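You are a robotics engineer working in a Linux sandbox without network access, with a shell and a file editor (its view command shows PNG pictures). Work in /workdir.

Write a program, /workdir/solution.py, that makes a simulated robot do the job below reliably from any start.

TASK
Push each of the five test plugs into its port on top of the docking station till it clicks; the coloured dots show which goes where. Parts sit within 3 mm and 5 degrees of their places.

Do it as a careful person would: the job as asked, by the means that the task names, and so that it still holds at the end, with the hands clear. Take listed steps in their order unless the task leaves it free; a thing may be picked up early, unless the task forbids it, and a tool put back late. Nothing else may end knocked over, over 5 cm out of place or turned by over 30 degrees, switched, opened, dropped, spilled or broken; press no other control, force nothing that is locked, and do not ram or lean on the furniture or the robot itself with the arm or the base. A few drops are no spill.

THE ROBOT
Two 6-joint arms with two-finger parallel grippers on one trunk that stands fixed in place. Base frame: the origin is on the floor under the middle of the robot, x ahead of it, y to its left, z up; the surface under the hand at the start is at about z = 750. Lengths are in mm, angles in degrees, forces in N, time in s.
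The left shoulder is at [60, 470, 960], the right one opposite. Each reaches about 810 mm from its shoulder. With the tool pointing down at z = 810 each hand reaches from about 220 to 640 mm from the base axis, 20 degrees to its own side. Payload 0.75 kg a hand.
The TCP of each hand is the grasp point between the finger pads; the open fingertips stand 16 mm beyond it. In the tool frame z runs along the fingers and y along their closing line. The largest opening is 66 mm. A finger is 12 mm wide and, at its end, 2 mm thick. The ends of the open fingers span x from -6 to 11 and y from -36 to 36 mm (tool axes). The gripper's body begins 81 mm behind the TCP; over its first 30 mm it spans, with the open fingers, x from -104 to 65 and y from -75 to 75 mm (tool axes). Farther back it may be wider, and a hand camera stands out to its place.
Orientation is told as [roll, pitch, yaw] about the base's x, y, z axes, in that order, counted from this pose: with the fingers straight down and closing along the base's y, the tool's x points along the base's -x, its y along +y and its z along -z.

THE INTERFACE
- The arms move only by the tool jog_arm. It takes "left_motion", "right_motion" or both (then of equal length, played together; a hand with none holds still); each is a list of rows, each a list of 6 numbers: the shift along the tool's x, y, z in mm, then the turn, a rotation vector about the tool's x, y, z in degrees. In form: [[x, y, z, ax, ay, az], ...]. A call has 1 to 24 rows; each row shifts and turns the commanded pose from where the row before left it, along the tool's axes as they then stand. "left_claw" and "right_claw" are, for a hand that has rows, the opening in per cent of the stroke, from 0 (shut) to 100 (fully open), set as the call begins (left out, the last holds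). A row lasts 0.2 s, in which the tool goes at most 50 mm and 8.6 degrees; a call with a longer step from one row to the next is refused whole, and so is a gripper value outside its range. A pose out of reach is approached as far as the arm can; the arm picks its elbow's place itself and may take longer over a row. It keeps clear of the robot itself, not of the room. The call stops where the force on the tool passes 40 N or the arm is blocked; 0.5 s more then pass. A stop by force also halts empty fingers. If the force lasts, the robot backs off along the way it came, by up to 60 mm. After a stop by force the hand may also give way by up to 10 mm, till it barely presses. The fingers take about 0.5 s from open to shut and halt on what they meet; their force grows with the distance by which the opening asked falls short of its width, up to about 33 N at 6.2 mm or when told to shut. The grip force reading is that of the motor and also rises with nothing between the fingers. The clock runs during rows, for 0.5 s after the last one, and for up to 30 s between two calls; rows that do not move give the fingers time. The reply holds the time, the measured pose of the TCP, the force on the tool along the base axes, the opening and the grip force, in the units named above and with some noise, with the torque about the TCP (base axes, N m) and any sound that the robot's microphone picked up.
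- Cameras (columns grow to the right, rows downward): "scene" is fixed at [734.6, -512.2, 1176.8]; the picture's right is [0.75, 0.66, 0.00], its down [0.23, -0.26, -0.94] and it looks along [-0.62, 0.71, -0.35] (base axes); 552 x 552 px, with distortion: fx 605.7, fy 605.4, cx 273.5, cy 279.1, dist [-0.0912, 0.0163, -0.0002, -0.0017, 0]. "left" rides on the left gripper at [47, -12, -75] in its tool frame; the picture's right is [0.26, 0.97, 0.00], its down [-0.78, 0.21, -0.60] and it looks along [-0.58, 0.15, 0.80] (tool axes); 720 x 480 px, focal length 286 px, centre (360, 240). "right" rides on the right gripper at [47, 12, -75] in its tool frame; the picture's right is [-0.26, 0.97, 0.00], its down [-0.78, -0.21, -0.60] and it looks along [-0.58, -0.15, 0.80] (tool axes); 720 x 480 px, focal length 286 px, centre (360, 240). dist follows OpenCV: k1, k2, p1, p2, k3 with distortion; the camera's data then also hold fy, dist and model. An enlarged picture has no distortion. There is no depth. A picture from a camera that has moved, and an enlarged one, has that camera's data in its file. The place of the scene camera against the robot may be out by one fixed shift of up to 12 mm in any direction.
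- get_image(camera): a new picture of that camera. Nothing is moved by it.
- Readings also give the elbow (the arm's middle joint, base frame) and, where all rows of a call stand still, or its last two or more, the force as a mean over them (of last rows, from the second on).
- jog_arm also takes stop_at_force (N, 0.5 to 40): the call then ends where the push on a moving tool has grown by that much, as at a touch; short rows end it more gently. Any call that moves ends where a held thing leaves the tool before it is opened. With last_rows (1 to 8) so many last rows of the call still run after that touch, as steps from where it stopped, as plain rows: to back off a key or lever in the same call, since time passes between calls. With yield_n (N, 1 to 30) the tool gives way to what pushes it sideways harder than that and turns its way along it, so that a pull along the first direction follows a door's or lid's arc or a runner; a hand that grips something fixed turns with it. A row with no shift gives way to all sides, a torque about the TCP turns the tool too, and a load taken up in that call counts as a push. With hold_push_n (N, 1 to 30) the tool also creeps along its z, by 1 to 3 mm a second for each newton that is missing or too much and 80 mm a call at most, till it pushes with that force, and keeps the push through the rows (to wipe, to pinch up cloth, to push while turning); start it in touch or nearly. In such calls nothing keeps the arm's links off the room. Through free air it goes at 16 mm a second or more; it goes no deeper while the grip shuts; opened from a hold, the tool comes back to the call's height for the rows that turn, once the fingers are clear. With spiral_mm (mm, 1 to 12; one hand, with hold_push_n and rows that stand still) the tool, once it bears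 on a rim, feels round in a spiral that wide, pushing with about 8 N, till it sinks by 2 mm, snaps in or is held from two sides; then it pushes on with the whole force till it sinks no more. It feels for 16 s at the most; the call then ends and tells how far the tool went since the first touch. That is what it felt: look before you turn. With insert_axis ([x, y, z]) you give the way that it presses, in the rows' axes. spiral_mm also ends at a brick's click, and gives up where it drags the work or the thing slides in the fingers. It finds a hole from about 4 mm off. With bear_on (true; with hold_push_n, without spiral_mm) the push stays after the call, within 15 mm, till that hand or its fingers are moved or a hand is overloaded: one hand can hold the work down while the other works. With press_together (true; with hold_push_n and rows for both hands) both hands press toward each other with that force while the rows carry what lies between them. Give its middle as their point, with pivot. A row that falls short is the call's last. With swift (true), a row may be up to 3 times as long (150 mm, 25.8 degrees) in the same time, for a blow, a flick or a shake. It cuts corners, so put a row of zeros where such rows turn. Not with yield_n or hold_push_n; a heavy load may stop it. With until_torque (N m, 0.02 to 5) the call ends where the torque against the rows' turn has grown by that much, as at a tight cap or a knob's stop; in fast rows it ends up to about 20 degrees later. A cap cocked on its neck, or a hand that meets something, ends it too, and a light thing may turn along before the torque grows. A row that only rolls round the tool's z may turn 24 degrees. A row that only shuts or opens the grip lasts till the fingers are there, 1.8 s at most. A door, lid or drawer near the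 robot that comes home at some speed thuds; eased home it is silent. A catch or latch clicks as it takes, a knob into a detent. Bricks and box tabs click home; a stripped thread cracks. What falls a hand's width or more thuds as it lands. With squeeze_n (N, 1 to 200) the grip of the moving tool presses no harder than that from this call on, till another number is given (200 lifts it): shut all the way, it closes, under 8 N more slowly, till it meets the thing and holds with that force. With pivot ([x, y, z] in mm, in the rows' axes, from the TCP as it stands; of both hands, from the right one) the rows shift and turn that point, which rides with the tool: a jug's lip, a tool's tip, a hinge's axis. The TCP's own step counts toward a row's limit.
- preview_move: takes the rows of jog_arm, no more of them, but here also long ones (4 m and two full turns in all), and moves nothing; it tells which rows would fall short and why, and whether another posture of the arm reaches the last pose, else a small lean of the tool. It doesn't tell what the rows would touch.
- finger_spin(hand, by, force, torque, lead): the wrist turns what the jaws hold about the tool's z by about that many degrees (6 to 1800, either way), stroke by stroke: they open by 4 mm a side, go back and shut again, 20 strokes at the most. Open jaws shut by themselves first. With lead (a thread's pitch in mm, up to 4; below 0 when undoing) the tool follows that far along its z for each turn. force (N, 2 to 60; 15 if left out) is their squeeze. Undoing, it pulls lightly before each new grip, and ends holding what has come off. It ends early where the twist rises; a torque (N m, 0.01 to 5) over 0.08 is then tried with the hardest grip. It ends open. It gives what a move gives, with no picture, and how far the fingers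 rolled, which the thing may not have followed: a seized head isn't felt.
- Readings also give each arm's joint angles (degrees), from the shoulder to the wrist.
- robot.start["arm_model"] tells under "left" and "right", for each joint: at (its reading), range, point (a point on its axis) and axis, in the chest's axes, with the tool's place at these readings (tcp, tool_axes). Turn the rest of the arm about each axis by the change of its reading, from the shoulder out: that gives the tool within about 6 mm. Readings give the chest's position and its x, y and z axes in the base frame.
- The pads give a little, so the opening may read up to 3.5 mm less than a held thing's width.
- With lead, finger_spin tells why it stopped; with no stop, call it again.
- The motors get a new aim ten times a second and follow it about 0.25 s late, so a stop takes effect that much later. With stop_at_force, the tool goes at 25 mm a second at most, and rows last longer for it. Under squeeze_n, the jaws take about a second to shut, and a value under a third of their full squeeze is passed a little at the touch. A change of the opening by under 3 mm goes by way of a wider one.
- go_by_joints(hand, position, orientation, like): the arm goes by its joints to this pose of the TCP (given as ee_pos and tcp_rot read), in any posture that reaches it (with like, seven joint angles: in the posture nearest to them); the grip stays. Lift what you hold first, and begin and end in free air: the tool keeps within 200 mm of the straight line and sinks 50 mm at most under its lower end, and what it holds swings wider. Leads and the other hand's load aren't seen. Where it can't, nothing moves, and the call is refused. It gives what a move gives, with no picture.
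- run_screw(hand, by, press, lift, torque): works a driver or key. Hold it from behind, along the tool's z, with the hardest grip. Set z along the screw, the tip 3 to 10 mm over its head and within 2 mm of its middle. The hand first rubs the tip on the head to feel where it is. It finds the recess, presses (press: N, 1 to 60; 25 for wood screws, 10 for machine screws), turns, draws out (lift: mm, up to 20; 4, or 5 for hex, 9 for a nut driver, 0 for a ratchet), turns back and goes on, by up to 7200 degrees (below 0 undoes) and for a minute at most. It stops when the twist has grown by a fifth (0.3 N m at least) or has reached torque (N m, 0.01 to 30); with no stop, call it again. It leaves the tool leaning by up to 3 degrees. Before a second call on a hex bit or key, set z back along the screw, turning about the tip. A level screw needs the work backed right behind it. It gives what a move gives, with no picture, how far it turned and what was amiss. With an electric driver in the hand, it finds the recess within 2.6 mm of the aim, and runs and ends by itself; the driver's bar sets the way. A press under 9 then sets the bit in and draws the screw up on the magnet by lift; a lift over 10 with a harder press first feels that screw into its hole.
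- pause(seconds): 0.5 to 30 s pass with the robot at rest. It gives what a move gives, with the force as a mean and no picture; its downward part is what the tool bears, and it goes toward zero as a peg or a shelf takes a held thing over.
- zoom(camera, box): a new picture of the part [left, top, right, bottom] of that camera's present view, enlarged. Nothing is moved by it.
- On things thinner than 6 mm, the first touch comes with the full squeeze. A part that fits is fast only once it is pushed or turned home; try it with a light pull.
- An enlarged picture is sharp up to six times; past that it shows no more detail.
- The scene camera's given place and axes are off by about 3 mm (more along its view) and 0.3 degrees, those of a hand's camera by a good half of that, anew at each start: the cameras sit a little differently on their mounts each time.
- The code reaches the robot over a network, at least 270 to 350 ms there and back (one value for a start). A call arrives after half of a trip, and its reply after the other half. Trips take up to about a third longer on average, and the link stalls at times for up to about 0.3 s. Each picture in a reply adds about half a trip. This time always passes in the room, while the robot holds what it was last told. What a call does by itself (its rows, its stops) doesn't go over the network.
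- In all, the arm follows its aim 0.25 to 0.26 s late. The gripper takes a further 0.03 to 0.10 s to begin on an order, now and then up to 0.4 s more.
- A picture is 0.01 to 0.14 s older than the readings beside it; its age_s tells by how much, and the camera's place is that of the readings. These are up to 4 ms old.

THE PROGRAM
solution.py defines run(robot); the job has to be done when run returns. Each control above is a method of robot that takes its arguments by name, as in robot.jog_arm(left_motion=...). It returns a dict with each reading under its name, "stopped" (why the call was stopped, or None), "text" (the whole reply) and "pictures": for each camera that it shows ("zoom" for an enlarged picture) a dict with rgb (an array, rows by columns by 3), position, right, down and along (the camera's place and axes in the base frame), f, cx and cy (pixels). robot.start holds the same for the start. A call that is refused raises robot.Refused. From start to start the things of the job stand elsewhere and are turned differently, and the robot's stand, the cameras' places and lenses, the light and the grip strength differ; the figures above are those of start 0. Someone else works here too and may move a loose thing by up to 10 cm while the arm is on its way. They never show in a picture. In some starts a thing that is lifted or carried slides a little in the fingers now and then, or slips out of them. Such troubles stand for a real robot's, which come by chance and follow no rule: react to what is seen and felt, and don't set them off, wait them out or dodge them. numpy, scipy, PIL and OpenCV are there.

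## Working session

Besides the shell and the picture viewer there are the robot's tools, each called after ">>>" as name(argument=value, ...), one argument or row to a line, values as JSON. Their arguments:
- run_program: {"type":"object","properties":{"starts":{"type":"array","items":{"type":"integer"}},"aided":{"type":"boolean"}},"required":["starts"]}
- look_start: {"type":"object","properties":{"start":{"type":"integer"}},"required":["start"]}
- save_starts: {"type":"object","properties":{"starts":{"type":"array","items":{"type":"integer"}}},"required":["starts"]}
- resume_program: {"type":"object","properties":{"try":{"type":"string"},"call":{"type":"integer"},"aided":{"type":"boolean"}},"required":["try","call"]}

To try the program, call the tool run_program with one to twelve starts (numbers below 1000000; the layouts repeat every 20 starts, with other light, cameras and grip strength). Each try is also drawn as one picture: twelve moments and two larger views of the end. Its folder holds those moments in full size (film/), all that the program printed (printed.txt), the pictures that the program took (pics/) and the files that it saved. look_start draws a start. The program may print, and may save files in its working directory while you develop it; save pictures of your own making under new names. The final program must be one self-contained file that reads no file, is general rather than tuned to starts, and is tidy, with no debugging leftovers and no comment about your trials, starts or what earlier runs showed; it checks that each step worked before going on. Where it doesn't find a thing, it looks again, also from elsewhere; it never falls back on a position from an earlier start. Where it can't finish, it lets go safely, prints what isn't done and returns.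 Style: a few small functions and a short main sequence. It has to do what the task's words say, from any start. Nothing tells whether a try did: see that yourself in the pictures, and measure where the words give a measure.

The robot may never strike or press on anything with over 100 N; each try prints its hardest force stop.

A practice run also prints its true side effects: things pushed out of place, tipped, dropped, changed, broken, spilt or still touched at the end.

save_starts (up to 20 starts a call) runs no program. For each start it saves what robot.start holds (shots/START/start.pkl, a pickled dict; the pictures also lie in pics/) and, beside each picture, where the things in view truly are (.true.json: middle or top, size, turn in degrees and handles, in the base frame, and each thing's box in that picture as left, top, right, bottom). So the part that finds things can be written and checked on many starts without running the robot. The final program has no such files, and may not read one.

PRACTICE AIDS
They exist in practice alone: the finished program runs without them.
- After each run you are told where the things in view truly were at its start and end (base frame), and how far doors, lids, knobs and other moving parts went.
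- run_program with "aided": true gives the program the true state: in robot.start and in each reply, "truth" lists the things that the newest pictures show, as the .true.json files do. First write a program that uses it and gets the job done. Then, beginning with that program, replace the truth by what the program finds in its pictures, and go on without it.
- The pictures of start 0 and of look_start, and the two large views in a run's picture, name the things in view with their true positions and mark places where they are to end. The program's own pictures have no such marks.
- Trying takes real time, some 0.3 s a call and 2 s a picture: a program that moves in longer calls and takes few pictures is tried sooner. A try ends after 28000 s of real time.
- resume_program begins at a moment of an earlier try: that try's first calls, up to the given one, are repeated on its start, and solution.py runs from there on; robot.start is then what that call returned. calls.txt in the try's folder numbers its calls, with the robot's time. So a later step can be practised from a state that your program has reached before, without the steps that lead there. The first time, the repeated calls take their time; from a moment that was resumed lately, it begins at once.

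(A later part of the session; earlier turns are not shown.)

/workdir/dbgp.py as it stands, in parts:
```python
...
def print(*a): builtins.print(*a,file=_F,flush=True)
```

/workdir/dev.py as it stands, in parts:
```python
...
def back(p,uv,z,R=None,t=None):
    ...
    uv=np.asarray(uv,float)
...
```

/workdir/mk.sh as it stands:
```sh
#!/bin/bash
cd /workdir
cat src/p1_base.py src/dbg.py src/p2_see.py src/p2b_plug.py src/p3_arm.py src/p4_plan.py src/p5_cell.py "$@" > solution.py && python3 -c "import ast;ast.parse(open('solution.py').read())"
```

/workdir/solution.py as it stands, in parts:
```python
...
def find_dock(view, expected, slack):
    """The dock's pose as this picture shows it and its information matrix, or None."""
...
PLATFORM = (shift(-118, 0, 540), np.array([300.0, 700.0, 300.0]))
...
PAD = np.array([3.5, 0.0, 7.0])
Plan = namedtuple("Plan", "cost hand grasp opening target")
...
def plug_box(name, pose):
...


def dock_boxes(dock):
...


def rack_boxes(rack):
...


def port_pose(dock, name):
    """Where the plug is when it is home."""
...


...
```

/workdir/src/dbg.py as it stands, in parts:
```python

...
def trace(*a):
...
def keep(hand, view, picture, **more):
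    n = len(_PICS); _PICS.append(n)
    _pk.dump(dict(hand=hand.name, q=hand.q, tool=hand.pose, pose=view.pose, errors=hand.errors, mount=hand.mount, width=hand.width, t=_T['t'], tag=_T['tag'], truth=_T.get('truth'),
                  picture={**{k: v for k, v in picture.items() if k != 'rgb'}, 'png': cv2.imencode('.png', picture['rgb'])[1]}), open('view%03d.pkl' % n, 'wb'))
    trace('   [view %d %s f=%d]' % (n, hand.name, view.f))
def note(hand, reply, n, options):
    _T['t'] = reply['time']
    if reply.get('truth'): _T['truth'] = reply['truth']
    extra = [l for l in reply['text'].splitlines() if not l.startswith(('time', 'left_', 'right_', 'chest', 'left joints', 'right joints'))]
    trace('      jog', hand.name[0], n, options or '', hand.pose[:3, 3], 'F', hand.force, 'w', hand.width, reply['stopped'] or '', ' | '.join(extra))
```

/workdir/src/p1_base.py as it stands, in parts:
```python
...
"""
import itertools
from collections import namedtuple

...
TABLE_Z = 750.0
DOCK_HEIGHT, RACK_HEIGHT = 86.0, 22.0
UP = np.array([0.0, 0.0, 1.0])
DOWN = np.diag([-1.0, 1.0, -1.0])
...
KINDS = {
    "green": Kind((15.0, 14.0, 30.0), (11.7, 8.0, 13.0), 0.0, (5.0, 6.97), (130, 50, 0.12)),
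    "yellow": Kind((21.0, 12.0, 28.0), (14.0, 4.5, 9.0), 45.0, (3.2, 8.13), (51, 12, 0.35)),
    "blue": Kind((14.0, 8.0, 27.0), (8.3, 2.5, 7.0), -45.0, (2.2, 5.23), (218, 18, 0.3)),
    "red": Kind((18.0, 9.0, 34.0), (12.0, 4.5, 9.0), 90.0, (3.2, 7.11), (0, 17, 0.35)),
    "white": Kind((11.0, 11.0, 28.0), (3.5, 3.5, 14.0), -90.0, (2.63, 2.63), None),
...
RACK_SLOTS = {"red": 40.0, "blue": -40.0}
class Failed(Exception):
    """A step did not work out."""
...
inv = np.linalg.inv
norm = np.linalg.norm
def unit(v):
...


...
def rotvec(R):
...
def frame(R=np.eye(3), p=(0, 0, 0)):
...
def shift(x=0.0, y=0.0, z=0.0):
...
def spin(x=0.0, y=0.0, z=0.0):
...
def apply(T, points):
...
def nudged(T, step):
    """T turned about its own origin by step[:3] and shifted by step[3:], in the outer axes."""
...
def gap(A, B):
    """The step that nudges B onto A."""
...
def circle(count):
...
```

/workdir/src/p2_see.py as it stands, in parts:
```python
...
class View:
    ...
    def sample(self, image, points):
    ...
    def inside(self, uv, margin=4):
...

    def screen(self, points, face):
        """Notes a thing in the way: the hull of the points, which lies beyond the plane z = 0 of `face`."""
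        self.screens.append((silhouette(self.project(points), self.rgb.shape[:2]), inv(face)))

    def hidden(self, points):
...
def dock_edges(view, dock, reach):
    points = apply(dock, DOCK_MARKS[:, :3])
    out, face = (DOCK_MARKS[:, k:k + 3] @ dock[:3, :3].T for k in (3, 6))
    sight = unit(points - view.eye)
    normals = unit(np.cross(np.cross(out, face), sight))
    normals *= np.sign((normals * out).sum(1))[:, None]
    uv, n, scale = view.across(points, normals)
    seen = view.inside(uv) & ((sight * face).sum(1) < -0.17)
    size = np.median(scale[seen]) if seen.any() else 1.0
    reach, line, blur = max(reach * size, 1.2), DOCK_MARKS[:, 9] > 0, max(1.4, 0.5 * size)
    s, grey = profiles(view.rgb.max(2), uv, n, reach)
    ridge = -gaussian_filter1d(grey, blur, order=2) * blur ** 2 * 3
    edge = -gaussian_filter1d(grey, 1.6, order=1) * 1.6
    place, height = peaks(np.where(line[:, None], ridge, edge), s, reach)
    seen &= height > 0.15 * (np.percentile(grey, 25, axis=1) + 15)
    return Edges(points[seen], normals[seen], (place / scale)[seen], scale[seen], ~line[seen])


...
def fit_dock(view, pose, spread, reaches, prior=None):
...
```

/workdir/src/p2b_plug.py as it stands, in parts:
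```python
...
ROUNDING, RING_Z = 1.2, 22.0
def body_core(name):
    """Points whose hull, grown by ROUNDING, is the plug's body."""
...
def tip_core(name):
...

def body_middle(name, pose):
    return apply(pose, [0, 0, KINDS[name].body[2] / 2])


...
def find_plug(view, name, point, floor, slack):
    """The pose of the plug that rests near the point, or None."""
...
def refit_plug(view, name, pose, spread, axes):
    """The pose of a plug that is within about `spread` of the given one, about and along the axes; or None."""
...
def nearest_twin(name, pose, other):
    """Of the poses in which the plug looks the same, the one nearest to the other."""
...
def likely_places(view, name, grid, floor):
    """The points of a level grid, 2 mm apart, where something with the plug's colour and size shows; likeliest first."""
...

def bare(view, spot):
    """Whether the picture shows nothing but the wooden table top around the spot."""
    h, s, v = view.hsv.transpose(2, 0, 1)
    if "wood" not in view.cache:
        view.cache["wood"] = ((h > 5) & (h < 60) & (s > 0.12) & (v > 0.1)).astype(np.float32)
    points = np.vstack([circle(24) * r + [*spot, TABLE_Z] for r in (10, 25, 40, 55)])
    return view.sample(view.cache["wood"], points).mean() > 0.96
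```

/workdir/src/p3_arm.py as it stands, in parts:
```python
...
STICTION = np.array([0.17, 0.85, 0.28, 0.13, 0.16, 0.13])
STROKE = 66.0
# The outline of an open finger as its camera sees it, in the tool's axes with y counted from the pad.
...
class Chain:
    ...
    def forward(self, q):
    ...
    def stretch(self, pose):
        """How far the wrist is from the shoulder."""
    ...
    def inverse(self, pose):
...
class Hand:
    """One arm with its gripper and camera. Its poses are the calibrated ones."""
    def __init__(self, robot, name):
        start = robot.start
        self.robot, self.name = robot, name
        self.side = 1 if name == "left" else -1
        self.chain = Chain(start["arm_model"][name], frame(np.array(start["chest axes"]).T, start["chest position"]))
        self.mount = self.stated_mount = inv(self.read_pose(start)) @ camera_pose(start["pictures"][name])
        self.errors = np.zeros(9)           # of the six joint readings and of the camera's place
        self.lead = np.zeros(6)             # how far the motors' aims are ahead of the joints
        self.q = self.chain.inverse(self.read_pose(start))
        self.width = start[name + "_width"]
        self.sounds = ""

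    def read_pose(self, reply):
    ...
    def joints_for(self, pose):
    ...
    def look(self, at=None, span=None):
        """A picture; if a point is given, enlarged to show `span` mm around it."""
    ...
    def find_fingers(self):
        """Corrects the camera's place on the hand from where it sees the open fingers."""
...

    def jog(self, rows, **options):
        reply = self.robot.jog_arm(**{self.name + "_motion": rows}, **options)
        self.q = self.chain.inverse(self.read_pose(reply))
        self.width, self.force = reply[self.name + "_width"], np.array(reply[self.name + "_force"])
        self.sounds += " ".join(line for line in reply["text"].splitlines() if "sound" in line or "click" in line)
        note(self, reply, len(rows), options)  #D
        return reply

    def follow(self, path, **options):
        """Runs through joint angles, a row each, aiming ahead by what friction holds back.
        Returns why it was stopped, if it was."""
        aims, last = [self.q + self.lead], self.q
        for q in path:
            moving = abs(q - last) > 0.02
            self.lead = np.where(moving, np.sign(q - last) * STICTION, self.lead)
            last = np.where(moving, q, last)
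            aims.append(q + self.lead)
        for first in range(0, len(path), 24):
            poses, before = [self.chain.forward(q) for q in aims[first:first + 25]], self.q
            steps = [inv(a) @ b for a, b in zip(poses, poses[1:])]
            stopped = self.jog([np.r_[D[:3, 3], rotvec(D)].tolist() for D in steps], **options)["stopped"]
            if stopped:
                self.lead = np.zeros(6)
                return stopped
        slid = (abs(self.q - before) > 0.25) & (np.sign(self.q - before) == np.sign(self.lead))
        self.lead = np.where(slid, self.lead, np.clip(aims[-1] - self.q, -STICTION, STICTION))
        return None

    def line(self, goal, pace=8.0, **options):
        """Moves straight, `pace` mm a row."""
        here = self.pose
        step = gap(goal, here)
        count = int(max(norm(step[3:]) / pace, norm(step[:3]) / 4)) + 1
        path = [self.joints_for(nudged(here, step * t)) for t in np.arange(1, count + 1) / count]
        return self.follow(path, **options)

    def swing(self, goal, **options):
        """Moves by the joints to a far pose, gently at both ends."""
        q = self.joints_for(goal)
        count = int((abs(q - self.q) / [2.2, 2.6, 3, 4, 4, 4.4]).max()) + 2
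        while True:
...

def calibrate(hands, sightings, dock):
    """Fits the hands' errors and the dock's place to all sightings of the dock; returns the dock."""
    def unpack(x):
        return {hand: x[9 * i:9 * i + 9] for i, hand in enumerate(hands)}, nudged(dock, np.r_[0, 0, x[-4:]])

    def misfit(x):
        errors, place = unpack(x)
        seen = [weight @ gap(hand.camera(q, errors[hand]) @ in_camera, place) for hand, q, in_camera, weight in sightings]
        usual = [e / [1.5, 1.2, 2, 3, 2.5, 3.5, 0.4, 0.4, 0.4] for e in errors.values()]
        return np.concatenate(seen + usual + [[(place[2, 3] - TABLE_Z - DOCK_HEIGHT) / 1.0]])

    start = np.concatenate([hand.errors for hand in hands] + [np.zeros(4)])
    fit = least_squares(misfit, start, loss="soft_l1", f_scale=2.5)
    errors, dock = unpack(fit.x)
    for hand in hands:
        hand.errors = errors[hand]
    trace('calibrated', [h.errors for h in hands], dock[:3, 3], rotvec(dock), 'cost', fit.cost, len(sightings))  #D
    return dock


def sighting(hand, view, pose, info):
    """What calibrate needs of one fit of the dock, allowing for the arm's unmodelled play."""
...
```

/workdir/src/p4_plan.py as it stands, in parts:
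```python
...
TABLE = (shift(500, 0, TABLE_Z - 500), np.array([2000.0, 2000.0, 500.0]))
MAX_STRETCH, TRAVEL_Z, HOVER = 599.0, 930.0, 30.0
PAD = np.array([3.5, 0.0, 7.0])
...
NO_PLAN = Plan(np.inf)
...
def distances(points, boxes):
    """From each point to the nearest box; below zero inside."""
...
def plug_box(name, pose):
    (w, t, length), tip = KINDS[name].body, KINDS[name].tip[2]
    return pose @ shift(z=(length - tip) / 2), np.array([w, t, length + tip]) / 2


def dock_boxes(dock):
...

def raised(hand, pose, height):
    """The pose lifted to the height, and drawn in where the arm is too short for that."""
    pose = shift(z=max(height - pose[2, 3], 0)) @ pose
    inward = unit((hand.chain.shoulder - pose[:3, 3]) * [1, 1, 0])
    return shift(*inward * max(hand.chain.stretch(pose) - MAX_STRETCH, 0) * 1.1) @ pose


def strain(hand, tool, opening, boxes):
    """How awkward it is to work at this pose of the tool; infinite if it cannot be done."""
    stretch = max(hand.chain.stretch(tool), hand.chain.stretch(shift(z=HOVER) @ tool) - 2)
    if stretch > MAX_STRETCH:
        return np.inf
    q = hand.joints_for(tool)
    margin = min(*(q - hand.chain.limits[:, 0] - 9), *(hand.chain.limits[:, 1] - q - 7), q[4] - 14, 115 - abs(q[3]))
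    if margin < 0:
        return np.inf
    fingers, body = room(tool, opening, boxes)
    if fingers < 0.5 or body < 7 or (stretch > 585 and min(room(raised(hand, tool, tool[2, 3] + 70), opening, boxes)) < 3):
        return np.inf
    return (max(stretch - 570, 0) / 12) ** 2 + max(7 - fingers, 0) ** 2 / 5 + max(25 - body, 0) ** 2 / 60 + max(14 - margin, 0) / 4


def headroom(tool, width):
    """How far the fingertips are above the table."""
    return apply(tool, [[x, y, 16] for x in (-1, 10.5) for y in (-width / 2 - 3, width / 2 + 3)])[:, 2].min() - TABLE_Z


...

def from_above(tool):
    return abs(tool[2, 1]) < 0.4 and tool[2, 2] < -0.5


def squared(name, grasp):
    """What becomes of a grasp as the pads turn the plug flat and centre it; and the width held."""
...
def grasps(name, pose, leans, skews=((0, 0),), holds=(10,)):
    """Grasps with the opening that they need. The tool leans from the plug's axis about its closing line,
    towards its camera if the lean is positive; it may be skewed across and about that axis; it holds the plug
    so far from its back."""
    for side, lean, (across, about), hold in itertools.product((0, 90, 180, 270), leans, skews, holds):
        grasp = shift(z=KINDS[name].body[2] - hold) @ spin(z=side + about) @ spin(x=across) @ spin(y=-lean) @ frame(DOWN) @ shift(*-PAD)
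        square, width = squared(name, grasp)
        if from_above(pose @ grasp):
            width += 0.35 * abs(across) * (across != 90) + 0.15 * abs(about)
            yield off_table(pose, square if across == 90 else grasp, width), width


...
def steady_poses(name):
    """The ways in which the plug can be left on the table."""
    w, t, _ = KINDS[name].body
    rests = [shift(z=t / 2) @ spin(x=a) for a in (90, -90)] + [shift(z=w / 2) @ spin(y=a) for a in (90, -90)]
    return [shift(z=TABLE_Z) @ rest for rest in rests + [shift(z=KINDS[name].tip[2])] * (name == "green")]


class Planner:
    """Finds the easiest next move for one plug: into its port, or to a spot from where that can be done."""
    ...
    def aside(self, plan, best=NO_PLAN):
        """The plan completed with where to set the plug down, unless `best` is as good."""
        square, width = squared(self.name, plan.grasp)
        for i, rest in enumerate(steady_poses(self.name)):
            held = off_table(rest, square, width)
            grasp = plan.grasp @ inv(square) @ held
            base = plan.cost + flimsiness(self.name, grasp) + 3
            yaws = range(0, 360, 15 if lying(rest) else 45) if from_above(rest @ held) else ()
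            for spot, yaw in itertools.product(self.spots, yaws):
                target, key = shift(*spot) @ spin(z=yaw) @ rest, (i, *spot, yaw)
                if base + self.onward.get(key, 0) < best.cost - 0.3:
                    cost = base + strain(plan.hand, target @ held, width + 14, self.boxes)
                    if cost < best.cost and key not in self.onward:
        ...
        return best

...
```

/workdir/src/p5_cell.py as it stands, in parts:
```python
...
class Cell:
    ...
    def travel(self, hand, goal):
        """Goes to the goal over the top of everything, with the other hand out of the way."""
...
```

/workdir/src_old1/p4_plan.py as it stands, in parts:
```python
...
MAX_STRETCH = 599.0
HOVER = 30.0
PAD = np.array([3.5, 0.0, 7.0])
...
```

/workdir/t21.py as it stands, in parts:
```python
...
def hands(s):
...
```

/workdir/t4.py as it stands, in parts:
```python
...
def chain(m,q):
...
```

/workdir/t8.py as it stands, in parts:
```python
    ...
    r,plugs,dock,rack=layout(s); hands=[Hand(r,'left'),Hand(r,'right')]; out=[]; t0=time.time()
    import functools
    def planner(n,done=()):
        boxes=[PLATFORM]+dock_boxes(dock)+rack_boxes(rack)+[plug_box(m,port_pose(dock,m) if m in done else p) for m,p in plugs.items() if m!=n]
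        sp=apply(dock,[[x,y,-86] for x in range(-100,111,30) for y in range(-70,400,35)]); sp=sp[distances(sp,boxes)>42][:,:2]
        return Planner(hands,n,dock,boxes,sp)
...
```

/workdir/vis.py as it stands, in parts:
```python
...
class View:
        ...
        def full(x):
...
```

View /workdir/v/m.jpg

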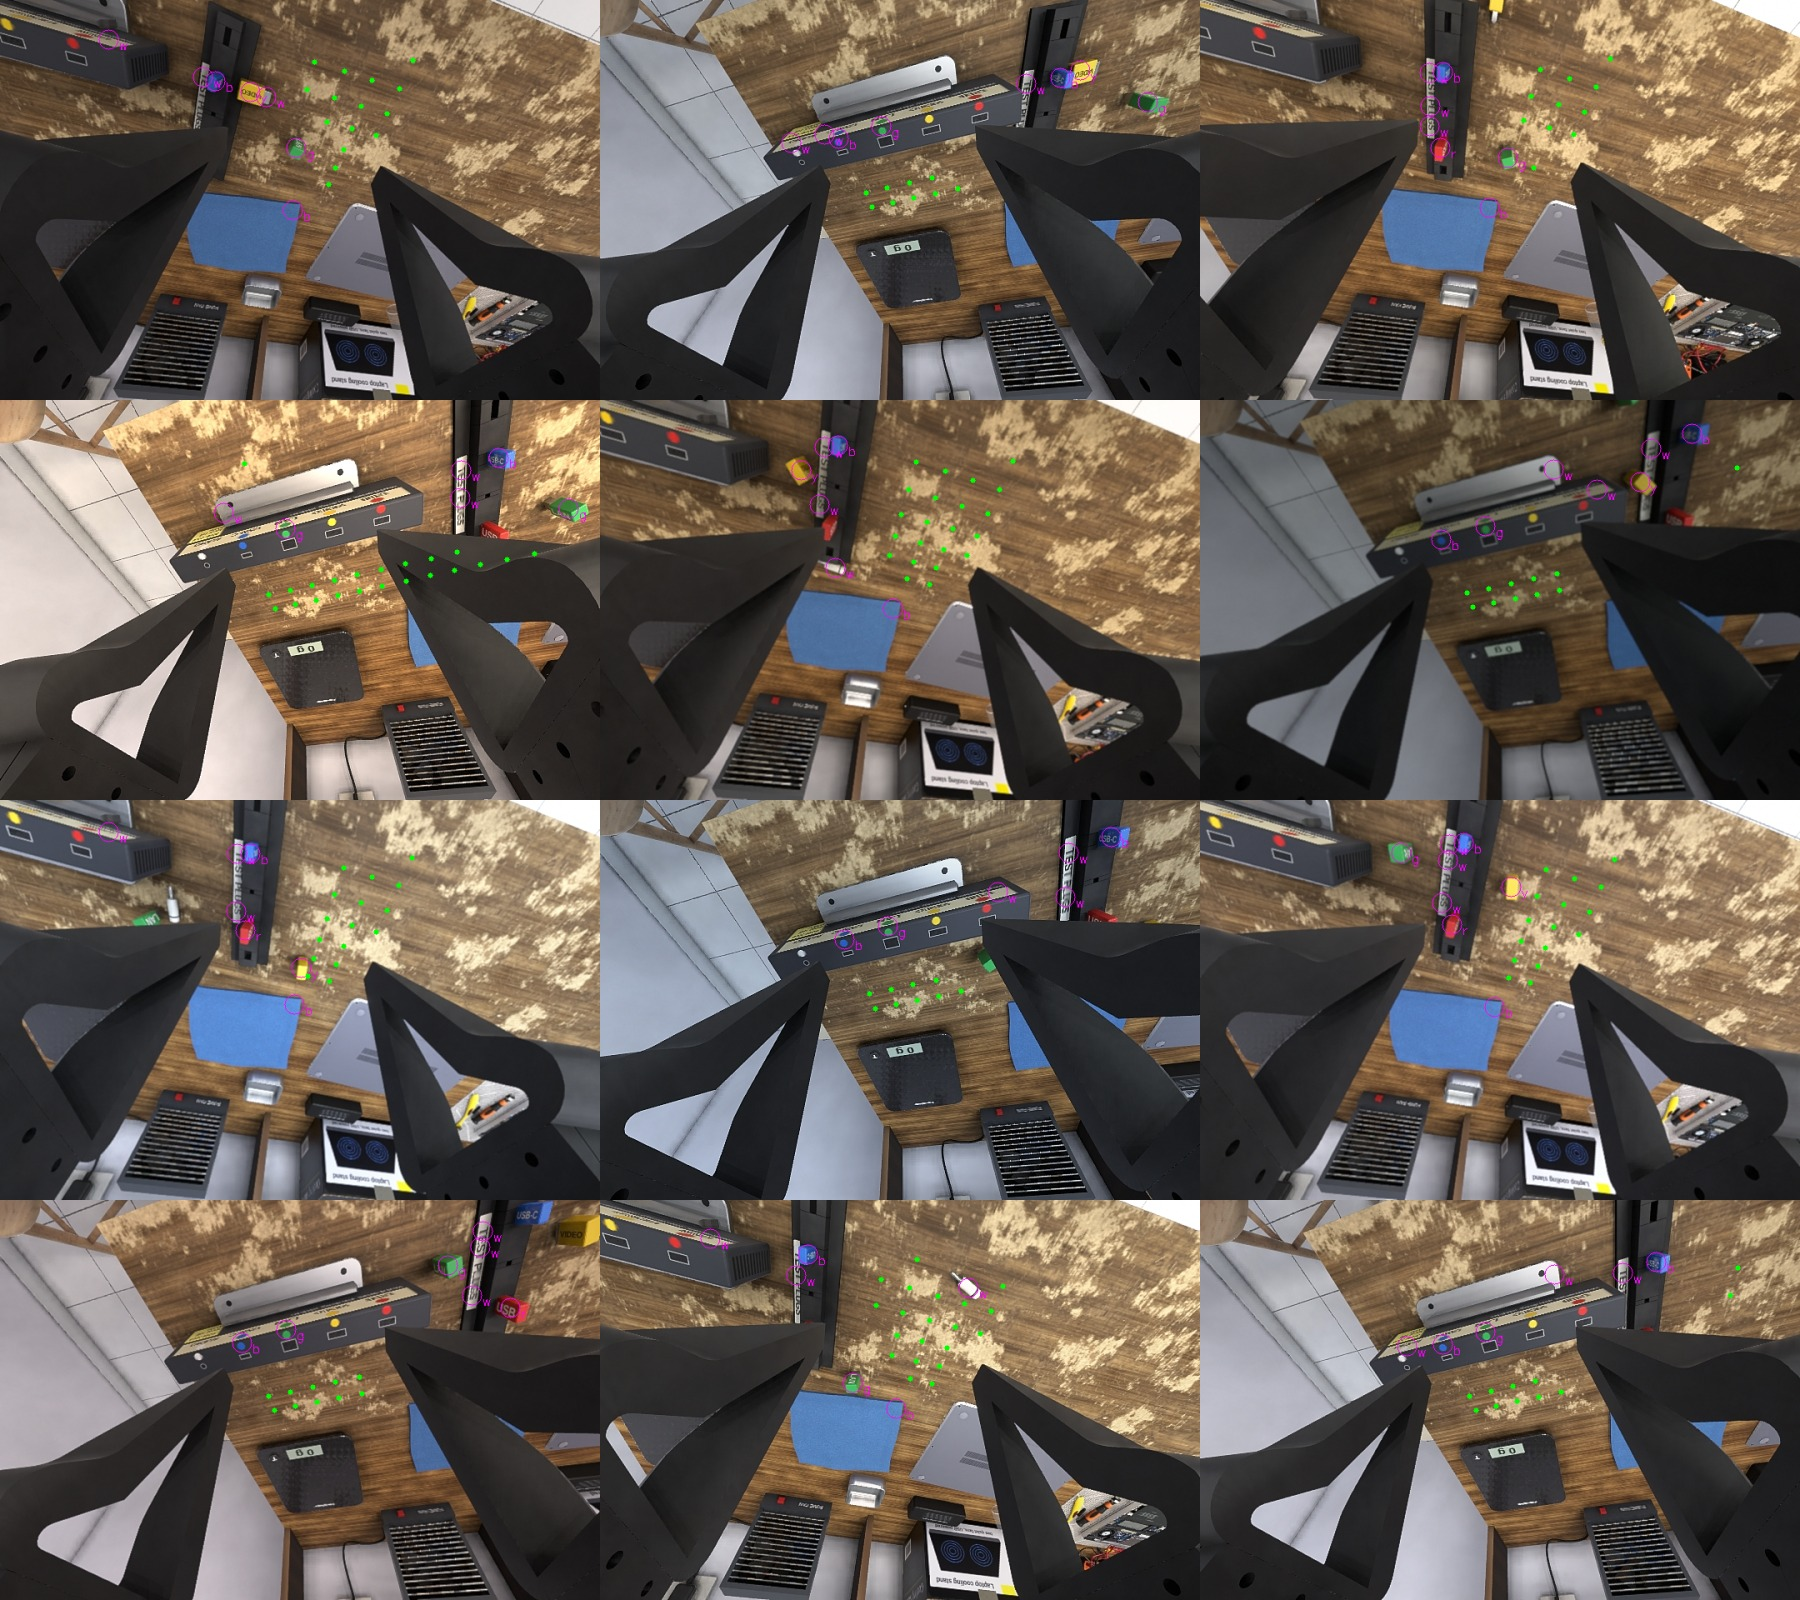

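```bash
cd /workdir; python3 - <<'E'
p='src/p2b_plug.py'; s=open(p).read()
i=s.index('def bare')
s=s[:i]+'''def wooden(view, points):
    """Which of the points show as the wooden table top."""
    h, s, v = view.hsv.transpose(2, 0, 1)
    return (view.sample(((h > 5) & (h < 60) & (s > 0.12) & (v > 0.1)) * 1.0, points) > 0.5) & ~view.hidden(points)
'''
s=s.replace('''def body_middle(''','''def underside(name, pose):
    return min(apply(pose, body_core(name))[:, 2].min() - ROUNDING, apply(pose, tip_core(name))[:, 2].min())


def body_middle(''')
open(p,'w').write(s)

p='src/p2_see.py'; s=open(p).read()
s=s.replace('''    def screen(self, points, face):
        """Notes a thing in the way: the hull of the points, which lies beyond the plane z = 0 of `face`."""
        self.screens''','''    def screen(self, points, face=np.eye(4)):
        """Notes a thing in the way: the hull of the points, which lies beyond the plane z = 0 of `face`."""
        self.screens''')
s=s.replace("seen = view.inside(uv) & ((sight * face).sum(1) < -0.17)","seen = ~view.hidden(points) & ((sight * face).sum(1) < -0.17)")
s+='''

def refit_dock(view, dock):
    """The dock's pose from a close view of as little as one port, or None."""
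    fits = [fit_dock(view, shift(*step) @ dock, (0.4, 0.4, 1.2, 4, 4, 1.2), (2.5, 1.5, 1, 0.5, 0.4), dock)
            for step in [(0, 0, 0), *4.5 * circle(6)]]
    pose, count, _ = max(fits, key=lambda fit: fit[1])
    trace('   port', count, [f[1] for f in fits], gap(pose, dock))  #D
    return pose if count >= 24 else None
'''
open(p,'w').write(s)

p='src/p4_plan.py'; s=open(p).read()
i=s.index('def headroom'); j=s.index('def from_above')
s=s[:i]+'''def headroom(name, pose, grasp, width):
    """How far the fingertips are above the plug's underside."""
    ends = apply(pose @ grasp, [[x, y, 16] for x in (-1, 10.5) for y in (-width / 2 - 3, width / 2 + 3)])
    return ends[:, 2].min() - underside(name, pose)


def off_table(name, pose, grasp, width):
    """The grasp of a plug at this pose, drawn back until the fingertips clear the table."""
    return inv(pose) @ shift(z=max(0.8 - headroom(name, pose, grasp, width), 0)) @ pose @ grasp


'''+s[j:]
s=s.replace("yield off_table(pose,","yield off_table(name, pose,").replace("off_table(rest,","off_table(self.name, rest,")
i=s.index('def raised'); j=s.index('def strain'); s=s[:i]+s[j:]
s=s.replace("raised(hand, tool, tool[2, 3] + 70)","hand.raised(tool, tool[2, 3] + 70)")
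s=s.replace("MAX_STRETCH, TRAVEL_Z, HOVER = 599.0, 930.0, 30.0","HOVER = 30.0")
s=s.replace('''    w, t, _ = KINDS[name].body
    rests = [shift(z=t / 2) @ spin(x=a) for a in (90, -90)] + [shift(z=w / 2) @ spin(y=a) for a in (90, -90)]
    return [shift(z=TABLE_Z) @ rest for rest in rests + [shift(z=KINDS[name].tip[2])] * (name == "green")]''','''    (w, t, length), tip = KINDS[name].body, KINDS[name].tip[2]
    flat = [shift(z=t / 2) @ spin(x=a) for a in (90, -90)] + [shift(z=w / 2) @ spin(y=a) for a in (90, -90)]
    rests = [rest @ shift(z=(tip - length) / 2) for rest in flat] + [shift(z=tip)] * (name == "green")
    return [shift(z=TABLE_Z) @ rest for rest in rests]''')
open(p,'w').write(s)

p='src/p3_arm.py'; s=open(p).read()
s=s.replace("STROKE = 66.0","STROKE, MAX_STRETCH, TRAVEL_Z = 66.0, 599.0, 930.0")
s=s.replace('''        self.sounds = ""
''','''        self.held = None                    # the pose in the tool's frame of the plug that it holds
''')
i=s.index('    def jog('); j=s.index('def calibrate')
s=s[:i]+'''    def jog(self, rows, **options):
        reply = self.robot.jog_arm(**{self.name + "_motion": rows}, **options)
        self.q, self.width = self.chain.inverse(self.read_pose(reply)), reply[self.name + "_width"]
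        note(self, reply, len(rows), options)  #D
        return reply

    def follow(self, path):
        """Runs through joint angles, a row each, aiming ahead by what friction holds back."""
        aims, last, before = [self.q + self.lead], self.q, self.q
        for q in path:
            moving = abs(q - last) > 0.02
            self.lead = np.where(moving, np.sign(q - last) * STICTION, self.lead)
            last = np.where(moving, q, last)
            aims.append(q + self.lead)
        for first in range(0, len(path), 24):
            poses, before = [self.chain.forward(q) for q in aims[first:first + 25]], self.q
            steps = [inv(a) @ b for a, b in zip(poses, poses[1:])]
            stopped = self.jog([np.r_[D[:3, 3], rotvec(D)].tolist() for D in steps])["stopped"]
            if stopped:
                self.lead = np.zeros(6)
                raise Failed(stopped)
        self.lead = aims[-1] - self.q
        slid = (abs(self.q - before) > 0.25) & (np.sign(self.q - before) == np.sign(self.lead))
        self.lead = np.where(slid, np.sign(self.lead) * STICTION, np.clip(self.lead, -STICTION, STICTION))

    def line(self, goal, pace=8.0):
        """Moves straight, `pace` mm a row."""
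        here = self.pose
        step = gap(goal, here)
        count = int(max(norm(step[3:]) / pace, norm(step[:3]) / 3)) + 1
        self.follow([self.joints_for(nudged(here, step * t)) for t in np.arange(1, count + 1) / count])

    def raised(self, pose, height):
        """The pose lifted to the height, and drawn in where the arm is too short for that."""
        pose = shift(z=max(height - pose[2, 3], 0)) @ pose
        inward = unit((self.chain.shoulder - pose[:3, 3]) * [1, 1, 0])
        return shift(*inward * max(self.chain.stretch(pose) - MAX_STRETCH, 0) * 1.1) @ pose

    def column(self, pose):
        """Joint angles from the pose up to the height of travel."""
        return [self.joints_for(self.raised(pose, z)) for z in np.arange(pose[2, 3], TRAVEL_Z + 5, 14)]

    def rise(self):
        self.follow(self.column(self.pose)[1:])

    def swing(self, goal):
        """Goes to a far pose over the top of everything, gently at both ends."""
        self.rise()
        down = self.column(goal)[::-1]
        end = self.joints_for(self.raised(goal, TRAVEL_Z))
        for count in itertools.count(int((abs(end - self.q) / [2.2, 2.6, 3, 4, 4, 4.4]).max()) + 2):
            ease = (1 - np.cos(np.pi * np.arange(count + 1) / count)) / 2
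            poses = [self.chain.forward(self.q + self.errors[:6] + (end - self.q) * t) for t in ease]
            poses = [self.raised(pose, TRAVEL_Z - 10) if pose[2, 3] < TRAVEL_Z - 10 else pose for pose in poses]
            steps = np.array([gap(a, b) for a, b in zip(poses, poses[1:])])
            if norm(steps[:, :3], axis=1).max() < 7 and norm(steps[:, 3:], axis=1).max() < 36:
                break
        self.follow([self.joints_for(pose) for pose in poses[1:]])
        self.follow(down)

    def settle(self, goal, point, within=1.0):
        """Corrects the pose until this point of the tool is above or below where the goal has it."""
        for _ in range(4):
            miss = apply(goal, point) - apply(self.pose, point)
            trace('   miss', miss, gap(goal, self.pose)[:3])  #D
            if norm(miss[:2]) < within and norm(gap(goal, self.pose)[:3]) < 1.5:
                return
            self.line(goal)

    def grip(self, opening, wait=3):
        self.jog([[0.0] * 6] * wait, **{self.name + "_claw": float(np.clip(100 * opening / STROKE, 0, 100))})

    def press(self, force, spiral):
        """Feels downward for a hole and pushes home; tells whether it clicked."""
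        reply = self.jog([[0.0] * 6] * 2, hold_push_n=force, spiral_mm=spiral, insert_axis=(-self.pose[2, :3]).tolist())
        self.lead = np.zeros(6)
        return any(word in line for line in reply["text"].splitlines() if line.startswith("heard") for word in ("snap", "click"))


'''+s[j:]
open(p,'w').write(s)

p='src/dbg.py'; s=open(p).read()
s=s.replace("'F', hand.force,","'F', np.array(reply[hand.name + '_force']),").replace("width=hand.width,","width=hand.width, held=hand.held,").replace("' | '.join(extra))","' | '.join(l for l in extra if not l.startswith('stopped')))")
s+='''def tag(t):
    _T['tag'] = t; trace('==', t)
def tell(name):
    th = _T.get('truth')
    if th:
        d = [t['centre'] for t in th if 'dock' in t['name']]
        trace('   TRUTH', [(t['centre'], t['yaw'], t['tilt']) for t in th if t['name'].startswith(name)], 'dock', d)
'''
open(p,'w').write(s)
E
grep -n "heard" runs/006_start5/dbg.txt | head -2 | cut -c1-900; grep -n "self.lead = " src_old1/p3_arm.py
```

```text
85: 133.9       jog l 2 {'hold_push_n': 20, 'spiral_mm': 5, 'insert_axis': [0.34202014332566866, -0.0, 0.9396926207859083]} [359.76 -44.03 865.17] F [ 1.3 -7.   4.2] w 13.9 stopped in row 2 (left hand): it sank and bears again, or is held from two sides; the commanded pose is now the measured one the left tool went since the first touch: [-2.8, 1.1, -12.8] | heard: snap | stopped in row 2 (left hand): it sank and bears again, or is held from two sides; the commanded pose is now the measured one
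148: 213.9       jog l 2 {'hold_push_n': 20, 'spiral_mm': 5, 'insert_axis': [-0.0, -0.0, 1.0]} [364.86  -1.19 862.5 ] F [  9.2 -13.4   6.7] w 10.7 stopped in row 2 (left hand): it sank and bears again, or is held from two sides; the commanded pose is now the measured one the left tool went since the first touch: [-2.7, 0.8, -8.8] | heard: snap | stopped in row 2 (left hand): it sank and bears again, or is held from two sides; the commanded pose is now the measured one
79:        self.lead = np.zeros(6)             # how far the motors' aims are ahead of the joints
142:            self.lead = np.where(moving, np.sign(q - last) * STICTION, self.lead)
150:                self.lead = np.zeros(6)
153:        self.lead = np.where(slid, self.lead, np.clip(aims[-1] - self.q, -STICTION, STICTION))
```

```bash
cd /workdir; python3 - <<'E'
p='src/p3_arm.py'; s=open(p).read()
s=s.replace('''        self.lead = aims[-1] - self.q
        slid''','''        slid''').replace("np.where(slid, np.sign(self.lead) * STICTION, np.clip(self.lead, -STICTION, STICTION))","np.where(slid, self.lead, np.clip(aims[-1] - self.q, -STICTION, STICTION))")
s=s.replace('''        return any(word in line for line in reply["text"].splitlines() if line.startswith("heard") for word in ("snap", "click"))''','''        return bool(re.search("heard:.*(snap|click)", reply["text"]))''')
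open(p,'w').write(s)
p='src/p1_base.py'; s=open(p).read()
s=s.replace("import itertools\n","import functools\nimport itertools\nimport re\n")
open(p,'w').write(s)
E
cat > src/p5_cell.py <<'E'


# ---------------------------------------------------------------- the work place

# From where the table is searched: the hand, and its place from the dock. The first four always are used.
LOOKOUTS = [(0, -100, 230), (0, 50, 230), (1, 60, 30), (1, -100, 30), (0, 140, 150), (0, -100, 380), (0, 80, 380),
            (1, 140, -50), (1, -100, -80), (1, 0, 170), (0, -20, 90), (1, -10, -60)]


def viewpoint(hand, point, away, swivel=0.0, lean=0.0):
    """A pose from which the tool points at the point from `away` mm, leaning out as far as it must."""
    d = np.asarray(point) - hand.chain.shoulder
    outward = spin(z=np.degrees(np.arctan2(d[1], d[0])))
    for lean in np.arange(lean, 65, 5):
        pose = shift(*point) @ outward @ spin(y=-lean) @ spin(z=swivel) @ frame(DOWN) @ shift(z=-away)
        if hand.chain.stretch(pose) < 585:
            break
    return pose


def level_grid(dock, xs, ys, z):
    x, y = np.meshgrid(np.arange(*xs), np.arange(*ys))
    return apply(dock, np.stack([x, y, np.full(x.shape, z - dock[2, 3])], -1))


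class Cell:
    """The two hands and what is known of the things on the table."""

    def __init__(self, robot):
        self.hands = self.left, self.right = Hand(robot, "left"), Hand(robot, "right")
        self.dock = self.rack = None
        self.plugs, self.seated = {}, set()
        self.spots = np.zeros((0, 3))       # places to set a plug down, ringed by points that must be table
        self.table = False                  # which of those points have been seen to be so

    def park(self, hand):
        rest = shift(330, hand.side * 400, 1020) @ spin(z=-hand.side * 15) @ frame(DOWN)
        if norm(gap(rest, hand.pose)) > 50:
            hand.swing(rest)

    def travel(self, hand, goal):
        self.park(self.left if hand is self.right else self.right)
        hand.swing(goal)

    def spy_dock(self):
        """Finds roughly where the dock is."""
        for hand, y in (self.right, -120), (self.right, -250), (self.right, 0), (self.left, 150), (self.left, 0):
            self.travel(hand, viewpoint(hand, [400, y, TABLE_Z + DOCK_HEIGHT], 170, hand.side * 45))
            found = find_dock(hand.look(), shift(400, -120, TABLE_Z + DOCK_HEIGHT), 400)
            if found:
                return shift(*found[0][:2, 3], TABLE_Z + DOCK_HEIGHT) @ spin(z=rotvec(found[0])[2])
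        raise Failed("the docking station was not found")

    def learn_dock(self):
        """Finds the dock and calibrates both arms by looking at it from several sides."""
        self.dock, sightings = self.spy_dock(), []
        for hand, (y, swivel, lean) in itertools.product((self.right, self.left), [(0, 50, 0), (30, 0, 30), (-20, 80, 20)]):
            point = apply(self.dock, [0, -y * hand.side + 25 * (hand is self.left), 0])
            self.travel(hand, viewpoint(hand, point, 105, hand.side * swivel, lean))
            view = hand.look()
            found = find_dock(view, self.dock, 70)
            trace('dock', hand.name, found and gap(found[0], self.dock))  #D
            if found:
                sightings.append(sighting(hand, view, *found))
                self.dock = calibrate(self.hands, sightings, self.dock)
        if any(sum(seen[0] is hand for seen in sightings) < 2 for hand in self.hands):
            raise Failed("the docking station could not be measured")
        self.spots = level_grid(self.dock, (-105, 150, 27), (-80, 400, 32), TABLE_Z).reshape(-1, 3)

    def scan(self, hand, x, y, on_dock=False):
        """Looks down from above this place for the plugs whose places are not known."""
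        self.travel(hand, shift(x, y, 1030) @ frame(DOWN))
        tag('scan')  #D
        view = hand.look()
        rings = self.spots[:, None] + np.vstack([circle(20) * r for r in (12, 28, 45)])
        self.table |= wooden(view, rings.reshape(-1, 3)).reshape(rings.shape[:2])
        floors = [(TABLE_Z, (-170, 230, 2), (-170, 500, 2))] + [(self.dock[2, 3], (-40, 40, 2), (-150, 150, 2))] * on_dock
        for name, (floor, xs, ys) in itertools.product(KINDS, floors):
            for point in likely_places(view, name, level_grid(self.dock, xs, ys, floor + 15), floor) if name not in self.plugs else ():
                tag('far ' + name)  #D
                pose = find_plug(hand.look(point, 90), name, point, floor, 20)
                if pose is not None:
                    self.plugs[name] = pose
                    tell(name)  #D
                    break

    def survey(self):
        for count, (i, x, y) in enumerate(LOOKOUTS):
            if count < 4 or len(self.plugs) < len(KINDS):
                self.scan(self.hands[i], *apply(self.dock, [x, y, 0])[:2], count >= 4)
        slotted = {name: pose for name, pose in self.plugs.items() if name in RACK_SLOTS and pose[2, 3] > TABLE_Z + 16}
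        if slotted and self.rack is None:
            along = sum(pose[:3, 0] * np.sign(pose[0, 0]) for pose in slotted.values())
            along = unit((along + (slotted["red"] - slotted["blue"])[:3, 3] / 30 if len(slotted) == 2 else along) * [1, 1, 0])
            middle = np.mean([pose[:3, 3] - along * RACK_SLOTS[name] for name, pose in slotted.items()], 0)
            self.rack = frame(np.c_[along, np.cross(UP, along), UP], [*middle[:2], TABLE_Z])
            trace('rack', self.rack[:3, 3], rotvec(self.rack))  #D

    def seek(self, name, near):
        """Looks for a plug that is not where it was, beginning near this place."""
        self.plugs.pop(name, None)
        hand = min(self.hands, key=lambda hand: norm(hand.chain.shoulder - near))
        hand.grip(STROKE, 1)
        places = [(self.hands[i], *apply(self.dock, [x, y, 0])[:2]) for i, x, y in LOOKOUTS]
        places.sort(key=lambda place: norm(near[:2] - place[1:] - [50, 0]))
        for place in [(hand, max(near[0] - 60, 260), near[1]), *places]:
            if name not in self.plugs:
                self.scan(*place, on_dock=True)

    def planner(self, name, home=()):
        """A planner for this plug, as things are or as they will be with some more plugs home."""
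        boxes = [PLATFORM, *dock_boxes(self.dock), *(rack_boxes(self.rack) if self.rack is not None else ())]
        boxes += [plug_box(other, port_pose(self.dock, other) if other in home else pose)
                  for other, pose in self.plugs.items() if other != name]
        free = (np.mean(self.table, 1) > 0.93) & (distances(self.spots, boxes) > 31)
        return Planner(self.hands, name, self.dock, boxes, self.spots[free, :2])

    def best_order(self):
        """The order in which the plugs that are left hinder each other least."""
        @functools.cache
        def difficulty(name, home):
            return self.planner(name, home).difficulty(self.plugs[name])

        orders = itertools.permutations(name for name in KINDS if name in self.plugs and name not in self.seated)
        return min(orders, key=lambda order: sum(difficulty(name, frozenset(order[:i])) for i, name in enumerate(order)))
E
cat > src/p6_job.py <<'E'


# ---------------------------------------------------------------- the job

def sight_plug(cell, name, plan):
    """Brings the open fingers over the plug and measures it from there."""
    hand, known = plan.hand, cell.plugs[name]
    hand.grip(plan.opening, 1)
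    cell.travel(hand, shift(z=HOVER) @ known @ plan.grasp)
    middle = body_middle(name, known)
    tag('near ' + name)  #D
    pose = find_plug(hand.look(middle, 80), name, middle, TABLE_Z if middle[2] < cell.dock[2, 3] else cell.dock[2, 3], 15)
    tell(name)  #D
    if pose is None:
        cell.seek(name, middle)
        raise Failed("it was not where it had been")
    cell.plugs[name] = pose = nearest_twin(name, pose, known)
    change = gap(pose, known)
    trace('   change', change)  #D
    if norm(change[:3]) > 10 or norm(change[3:]) > 12:
        raise Failed("it lies otherwise than it seemed")
    return pose


def take(cell, name, plan):
    """Picks the plug up."""
    hand, pose = plan.hand, sight_plug(cell, name, plan)
    hand.line(shift(z=22) @ pose @ plan.grasp)
    hand.settle(shift(z=21) @ pose @ plan.grasp, PAD, 1.5)
    hand.line(shift(z=6) @ pose @ plan.grasp, pace=5)
    tag('between ' + name)  #D
    pose = refit_plug(hand.look(body_middle(name, pose), 70), name, pose, (1, 1, 4, 3, 3, 1.5), np.eye(4))
    if pose is None:
        raise Failed("it is not between the fingers")
    square, width = squared(name, plan.grasp)
    on_table = headroom(name, pose, plan.grasp, width) < 2.5
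    hand.line(shift(z=-2 * on_table) @ pose @ plan.grasp, pace=3)
    hand.settle(shift(z=-2 * on_table) @ pose @ plan.grasp, PAD, 2)
    grasp = inv(pose) @ hand.pose
    trace('   grasp off', inv(plan.grasp)[:3, :3] @ gap(grasp, plan.grasp)[3:], 'headroom', headroom(name, pose, grasp, width))  #D
    hand.grip(width + 5)
    hand.grip(0, 4)
    if abs(hand.width + 1.5 - width) > 2.7:
        hand.grip(plan.opening)
        raise Failed("the fingers did not close on it squarely")
    hand.held = inv(squared(name, grasp)[0])
    hand.line(shift(z=HOVER) @ hand.pose, pace=5)
    tag('held ' + name)  #D
    measure_held(hand, name, hand.look(body_middle(name, hand.pose @ hand.held), 70))


def measure_held(hand, name, view):
    """Updates how the plug sits in the fingers, and notes that it hides what is behind it."""
    if hand.width < KINDS[name].body[1] - 4:
        raise Failed("it slipped out of the fingers")
    pose = refit_plug(view, name, hand.pose @ hand.held, (1.5, 5, 1.5, 3.5, 0.6, 3.5), hand.pose)
    tell(name)  #D
    if pose is not None:
        hand.held = inv(hand.pose) @ pose
    for core in body_core(name), tip_core(name):
        view.screen(apply(hand.pose @ hand.held, core * 1.15))


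def release(hand, name):
    """Lets go gently, with time for the plug to come to rest between the fingers, and draws the hand up."""
    width, hand.held = squared(name, inv(hand.held))[1], None
    hand.grip(width + 4, 5)
    hand.grip(width + 11)
    hand.line(shift(z=HOVER) @ hand.pose, pace=6)


def set_down(cell, name, hand, target):
    """Puts the held plug on the table."""
    cell.travel(hand, shift(z=HOVER) @ target @ inv(hand.held))
    tag('down ' + name)  #D
    measure_held(hand, name, hand.look(body_middle(name, hand.pose @ hand.held), 70))
    goal = target @ inv(hand.held)
    hand.line(shift(z=8) @ goal)
    hand.line(shift(z=-3 - min(headroom(name, target, inv(hand.held), hand.width), 0)) @ goal, pace=3)
    cell.plugs[name] = shift(*(hand.pose @ hand.held - target)[:2, 3]) @ target
    release(hand, name)
    tell(name)  #D


def insert(cell, name, hand, target):
    """Pushes the held plug into its port; tells whether it clicked."""
    tip, dock = KINDS[name].tip[2], cell.dock
    seat = inv(dock) @ target

    def over(height):
        return shift(z=tip + height) @ dock @ seat @ inv(hand.held)

    def sight_port():
        tag('over ' + name)  #D
        middle = (apply(dock @ seat, [0, 0, 0]) + body_middle(name, hand.pose @ hand.held)) / 2
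        view = hand.look(middle, 110)
        measure_held(hand, name, view)
        for other in cell.seated:
            view.screen(apply(port_pose(dock, other), body_core(other) * 1.15))
        return refit_dock(view, dock)

    cell.travel(hand, over(36))
    dock = sight_port()
    if dock is None:
        cell.dock = cell.spy_dock()
        raise Failed("its port was not where it had been")
    for force, spiral in (20, 4), (25, 5), (30, 6):
        hand.line(over(14))
        dock = next(pose for pose in (sight_port(), dock) if pose is not None)
        hand.line(over(8), pace=4)
        hand.line(over(4), pace=3)
        hand.settle(over(3.5), apply(hand.held, [0, 0, -tip]))
        tag('last ' + name); hand.look(apply(dock @ seat, [0, 0, 14]), 70); tell(name)  #D
        clicked = hand.press(force, spiral)
        trace('   PRESSED', name, clicked, (inv(dock @ seat) @ hand.pose @ hand.held)[:3, 3]); tell(name)  #D
        if clicked:
            cell.plugs[name] = target
            cell.seated.add(name)
            release(hand, name)
            return True
        hand.line(shift(z=tip + 12) @ hand.pose, pace=4)
    return False


def recover(cell, name):
    """After a mishap: sets down what is still held, looks for what was lost, and raises the hands."""
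    for hand in cell.hands:
        if hand.held is not None and hand.width < KINDS[name].body[1] - 4:
            hand.held = None
            cell.seek(name, hand.pose[:3, 3])
        elif hand.held is not None:
            plan = cell.planner(name).aside(Plan(0, hand, inv(hand.held)))
            set_down(cell, name, hand, cell.plugs[name] if plan.target is None else plan.target)
        hand.rise()


def plug_in(cell, name):
    """Gets one plug home, by way of the table if it has to be taken anew."""
    for _ in range(8):
        try:
            recover(cell, name)
            plan = cell.planner(name).plan(cell.plugs[name]) if name in cell.plugs else NO_PLAN
            if plan.cost == np.inf:
                return
            trace('PLAN', name, plan.hand.name, plan.cost, 'open', plan.opening, 'lean', np.degrees(np.arctan2(-plan.grasp[2, 0], -plan.grasp[2, 2])), plan.target[:3, 3])  #D
            take(cell, name, plan)
            if plan.target[2, 3] < cell.dock[2, 3] - 10:
                set_down(cell, name, plan.hand, plan.target)
            elif insert(cell, name, plan.hand, plan.target):
                return
        except Failed as trouble:
            print(f"The {name} plug: {trouble}.")
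            trace('FAILED', name, trouble)  #D
    recover(cell, name)


def inspect(cell):
    """Looks whether the plugs that clicked are still home."""
    hand = cell.right
    hand.grip(STROKE, 1)
    cell.travel(hand, viewpoint(hand, apply(cell.dock, [15, 0, 25]), 100, -40, 25))
    tag('inspect')  #D
    found = find_dock(hand.look(), cell.dock, 70)
    dock = found[0] if found else cell.dock
    for name in sorted(cell.seated):
        home = port_pose(dock, name)
        pose = refit_plug(hand.look(body_middle(name, home), 80), name, home, (1, 1, 2, 1, 1, 3.5), np.eye(4))
        tell(name)  #D
        if pose is None or pose[2, 3] - home[2, 3] > 3:
            trace('NOT HOME', name)  #D


def run(robot):
    cell = Cell(robot)
    _T['truth'] = robot.start.get('truth')  #D
    try:
        for hand in cell.hands:
            hand.find_fingers()
        cell.learn_dock()
        for _ in range(3):
            if len(cell.seated) < len(KINDS):
                cell.survey()
                for name in cell.best_order():
                    plug_in(cell, name)
                inspect(cell)
        for hand in cell.hands:
            cell.park(hand)
    except (Failed, robot.Refused) as trouble:
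        print(f"Stopped: {trouble}.")
    missing = [name for name in KINDS if name not in cell.seated]
    print("Not plugged in: " + ", ".join(missing) if missing else "All five plugs clicked home.")
E
./mk.sh src/p6_job.py; wc -l solution.py; python3 -c "exec(open('solution.py').read())"
```

```text
1319 solution.py
```

>>> run_program(
  starts=[0],
  aided=true,
)

```text
start 0: the program ran to its end; ended at 568 s after 246 calls; force stops 0; side effects: none; picture: runs/008_start0/film.png
truly, at the start (base frame, mm): red usb test plug middle [421.0, 27.0, 784.0], turned 1.0 degrees; yellow video test plug middle [241.0, 34.0, 768.0], turned -62.0 degrees; green network test plug middle [481.0, 89.0, 771.0], turned 102.0 degrees; blue charging test plug middle [341.0, 27.0, 783.0], turned 1.0 degrees; white audio test plug middle [331.0, 192.0, 755.0], turned 160.0 degrees; docking station middle [360.0, -145.0, 797.0], turned -90.0 degrees; test plug rack middle [381.0, 27.0, 761.0], turned 1.0 degrees; kitchen scale tare button middle [584.0, -240.0, 769.0], slid to -0.0 (shut 0.0, open 2.0); microfibre cloth middle [613.0, 88.0, 753.0]; kitchen scale middle [670.0, -185.0, 759.0], turned -90.0 degrees; laptop bottom cover middle [610.0, 393.0, 752.0], turned -95.0 degrees
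truly, at the end (base frame, mm): red usb test plug middle [360.0, -54.0, 849.0], turned -90.0 degrees; yellow video test plug middle [360.0, -98.0, 846.0], turned -91.0 degrees; green network test plug middle [360.0, -143.0, 846.0], turned 90.0 degrees; blue charging test plug middle [339.0, 28.0, 783.0], turned 1.0 degrees; white audio test plug middle [360.0, -230.0, 843.0], turned 97.0 degrees; docking station middle [360.0, -142.0, 797.0], turned -90.0 degrees; laptop bottom cover middle [610.0, 393.0, 752.0], turned -95.0 degrees; kitchen scale tare button middle [584.0, -240.0, 769.0], slid to -0.0 (shut 0.0, open 2.0)
truly, parts that move: kitchen scale tare button slides from 0 (shut) to 2 (open) mm: -0 at the start, -0 to -0 on the way, -0 at the end; fume fan switch slides from 0 (shut) to 12 (open) mm: 0 at the start, 0 to 0 on the way, 0 at the end; fume fan rotor turns from 0 (shut) to 360 (open) degrees: -0 at the start, -0 to -0 on the way, -0 at the end
Not plugged in: blue
```

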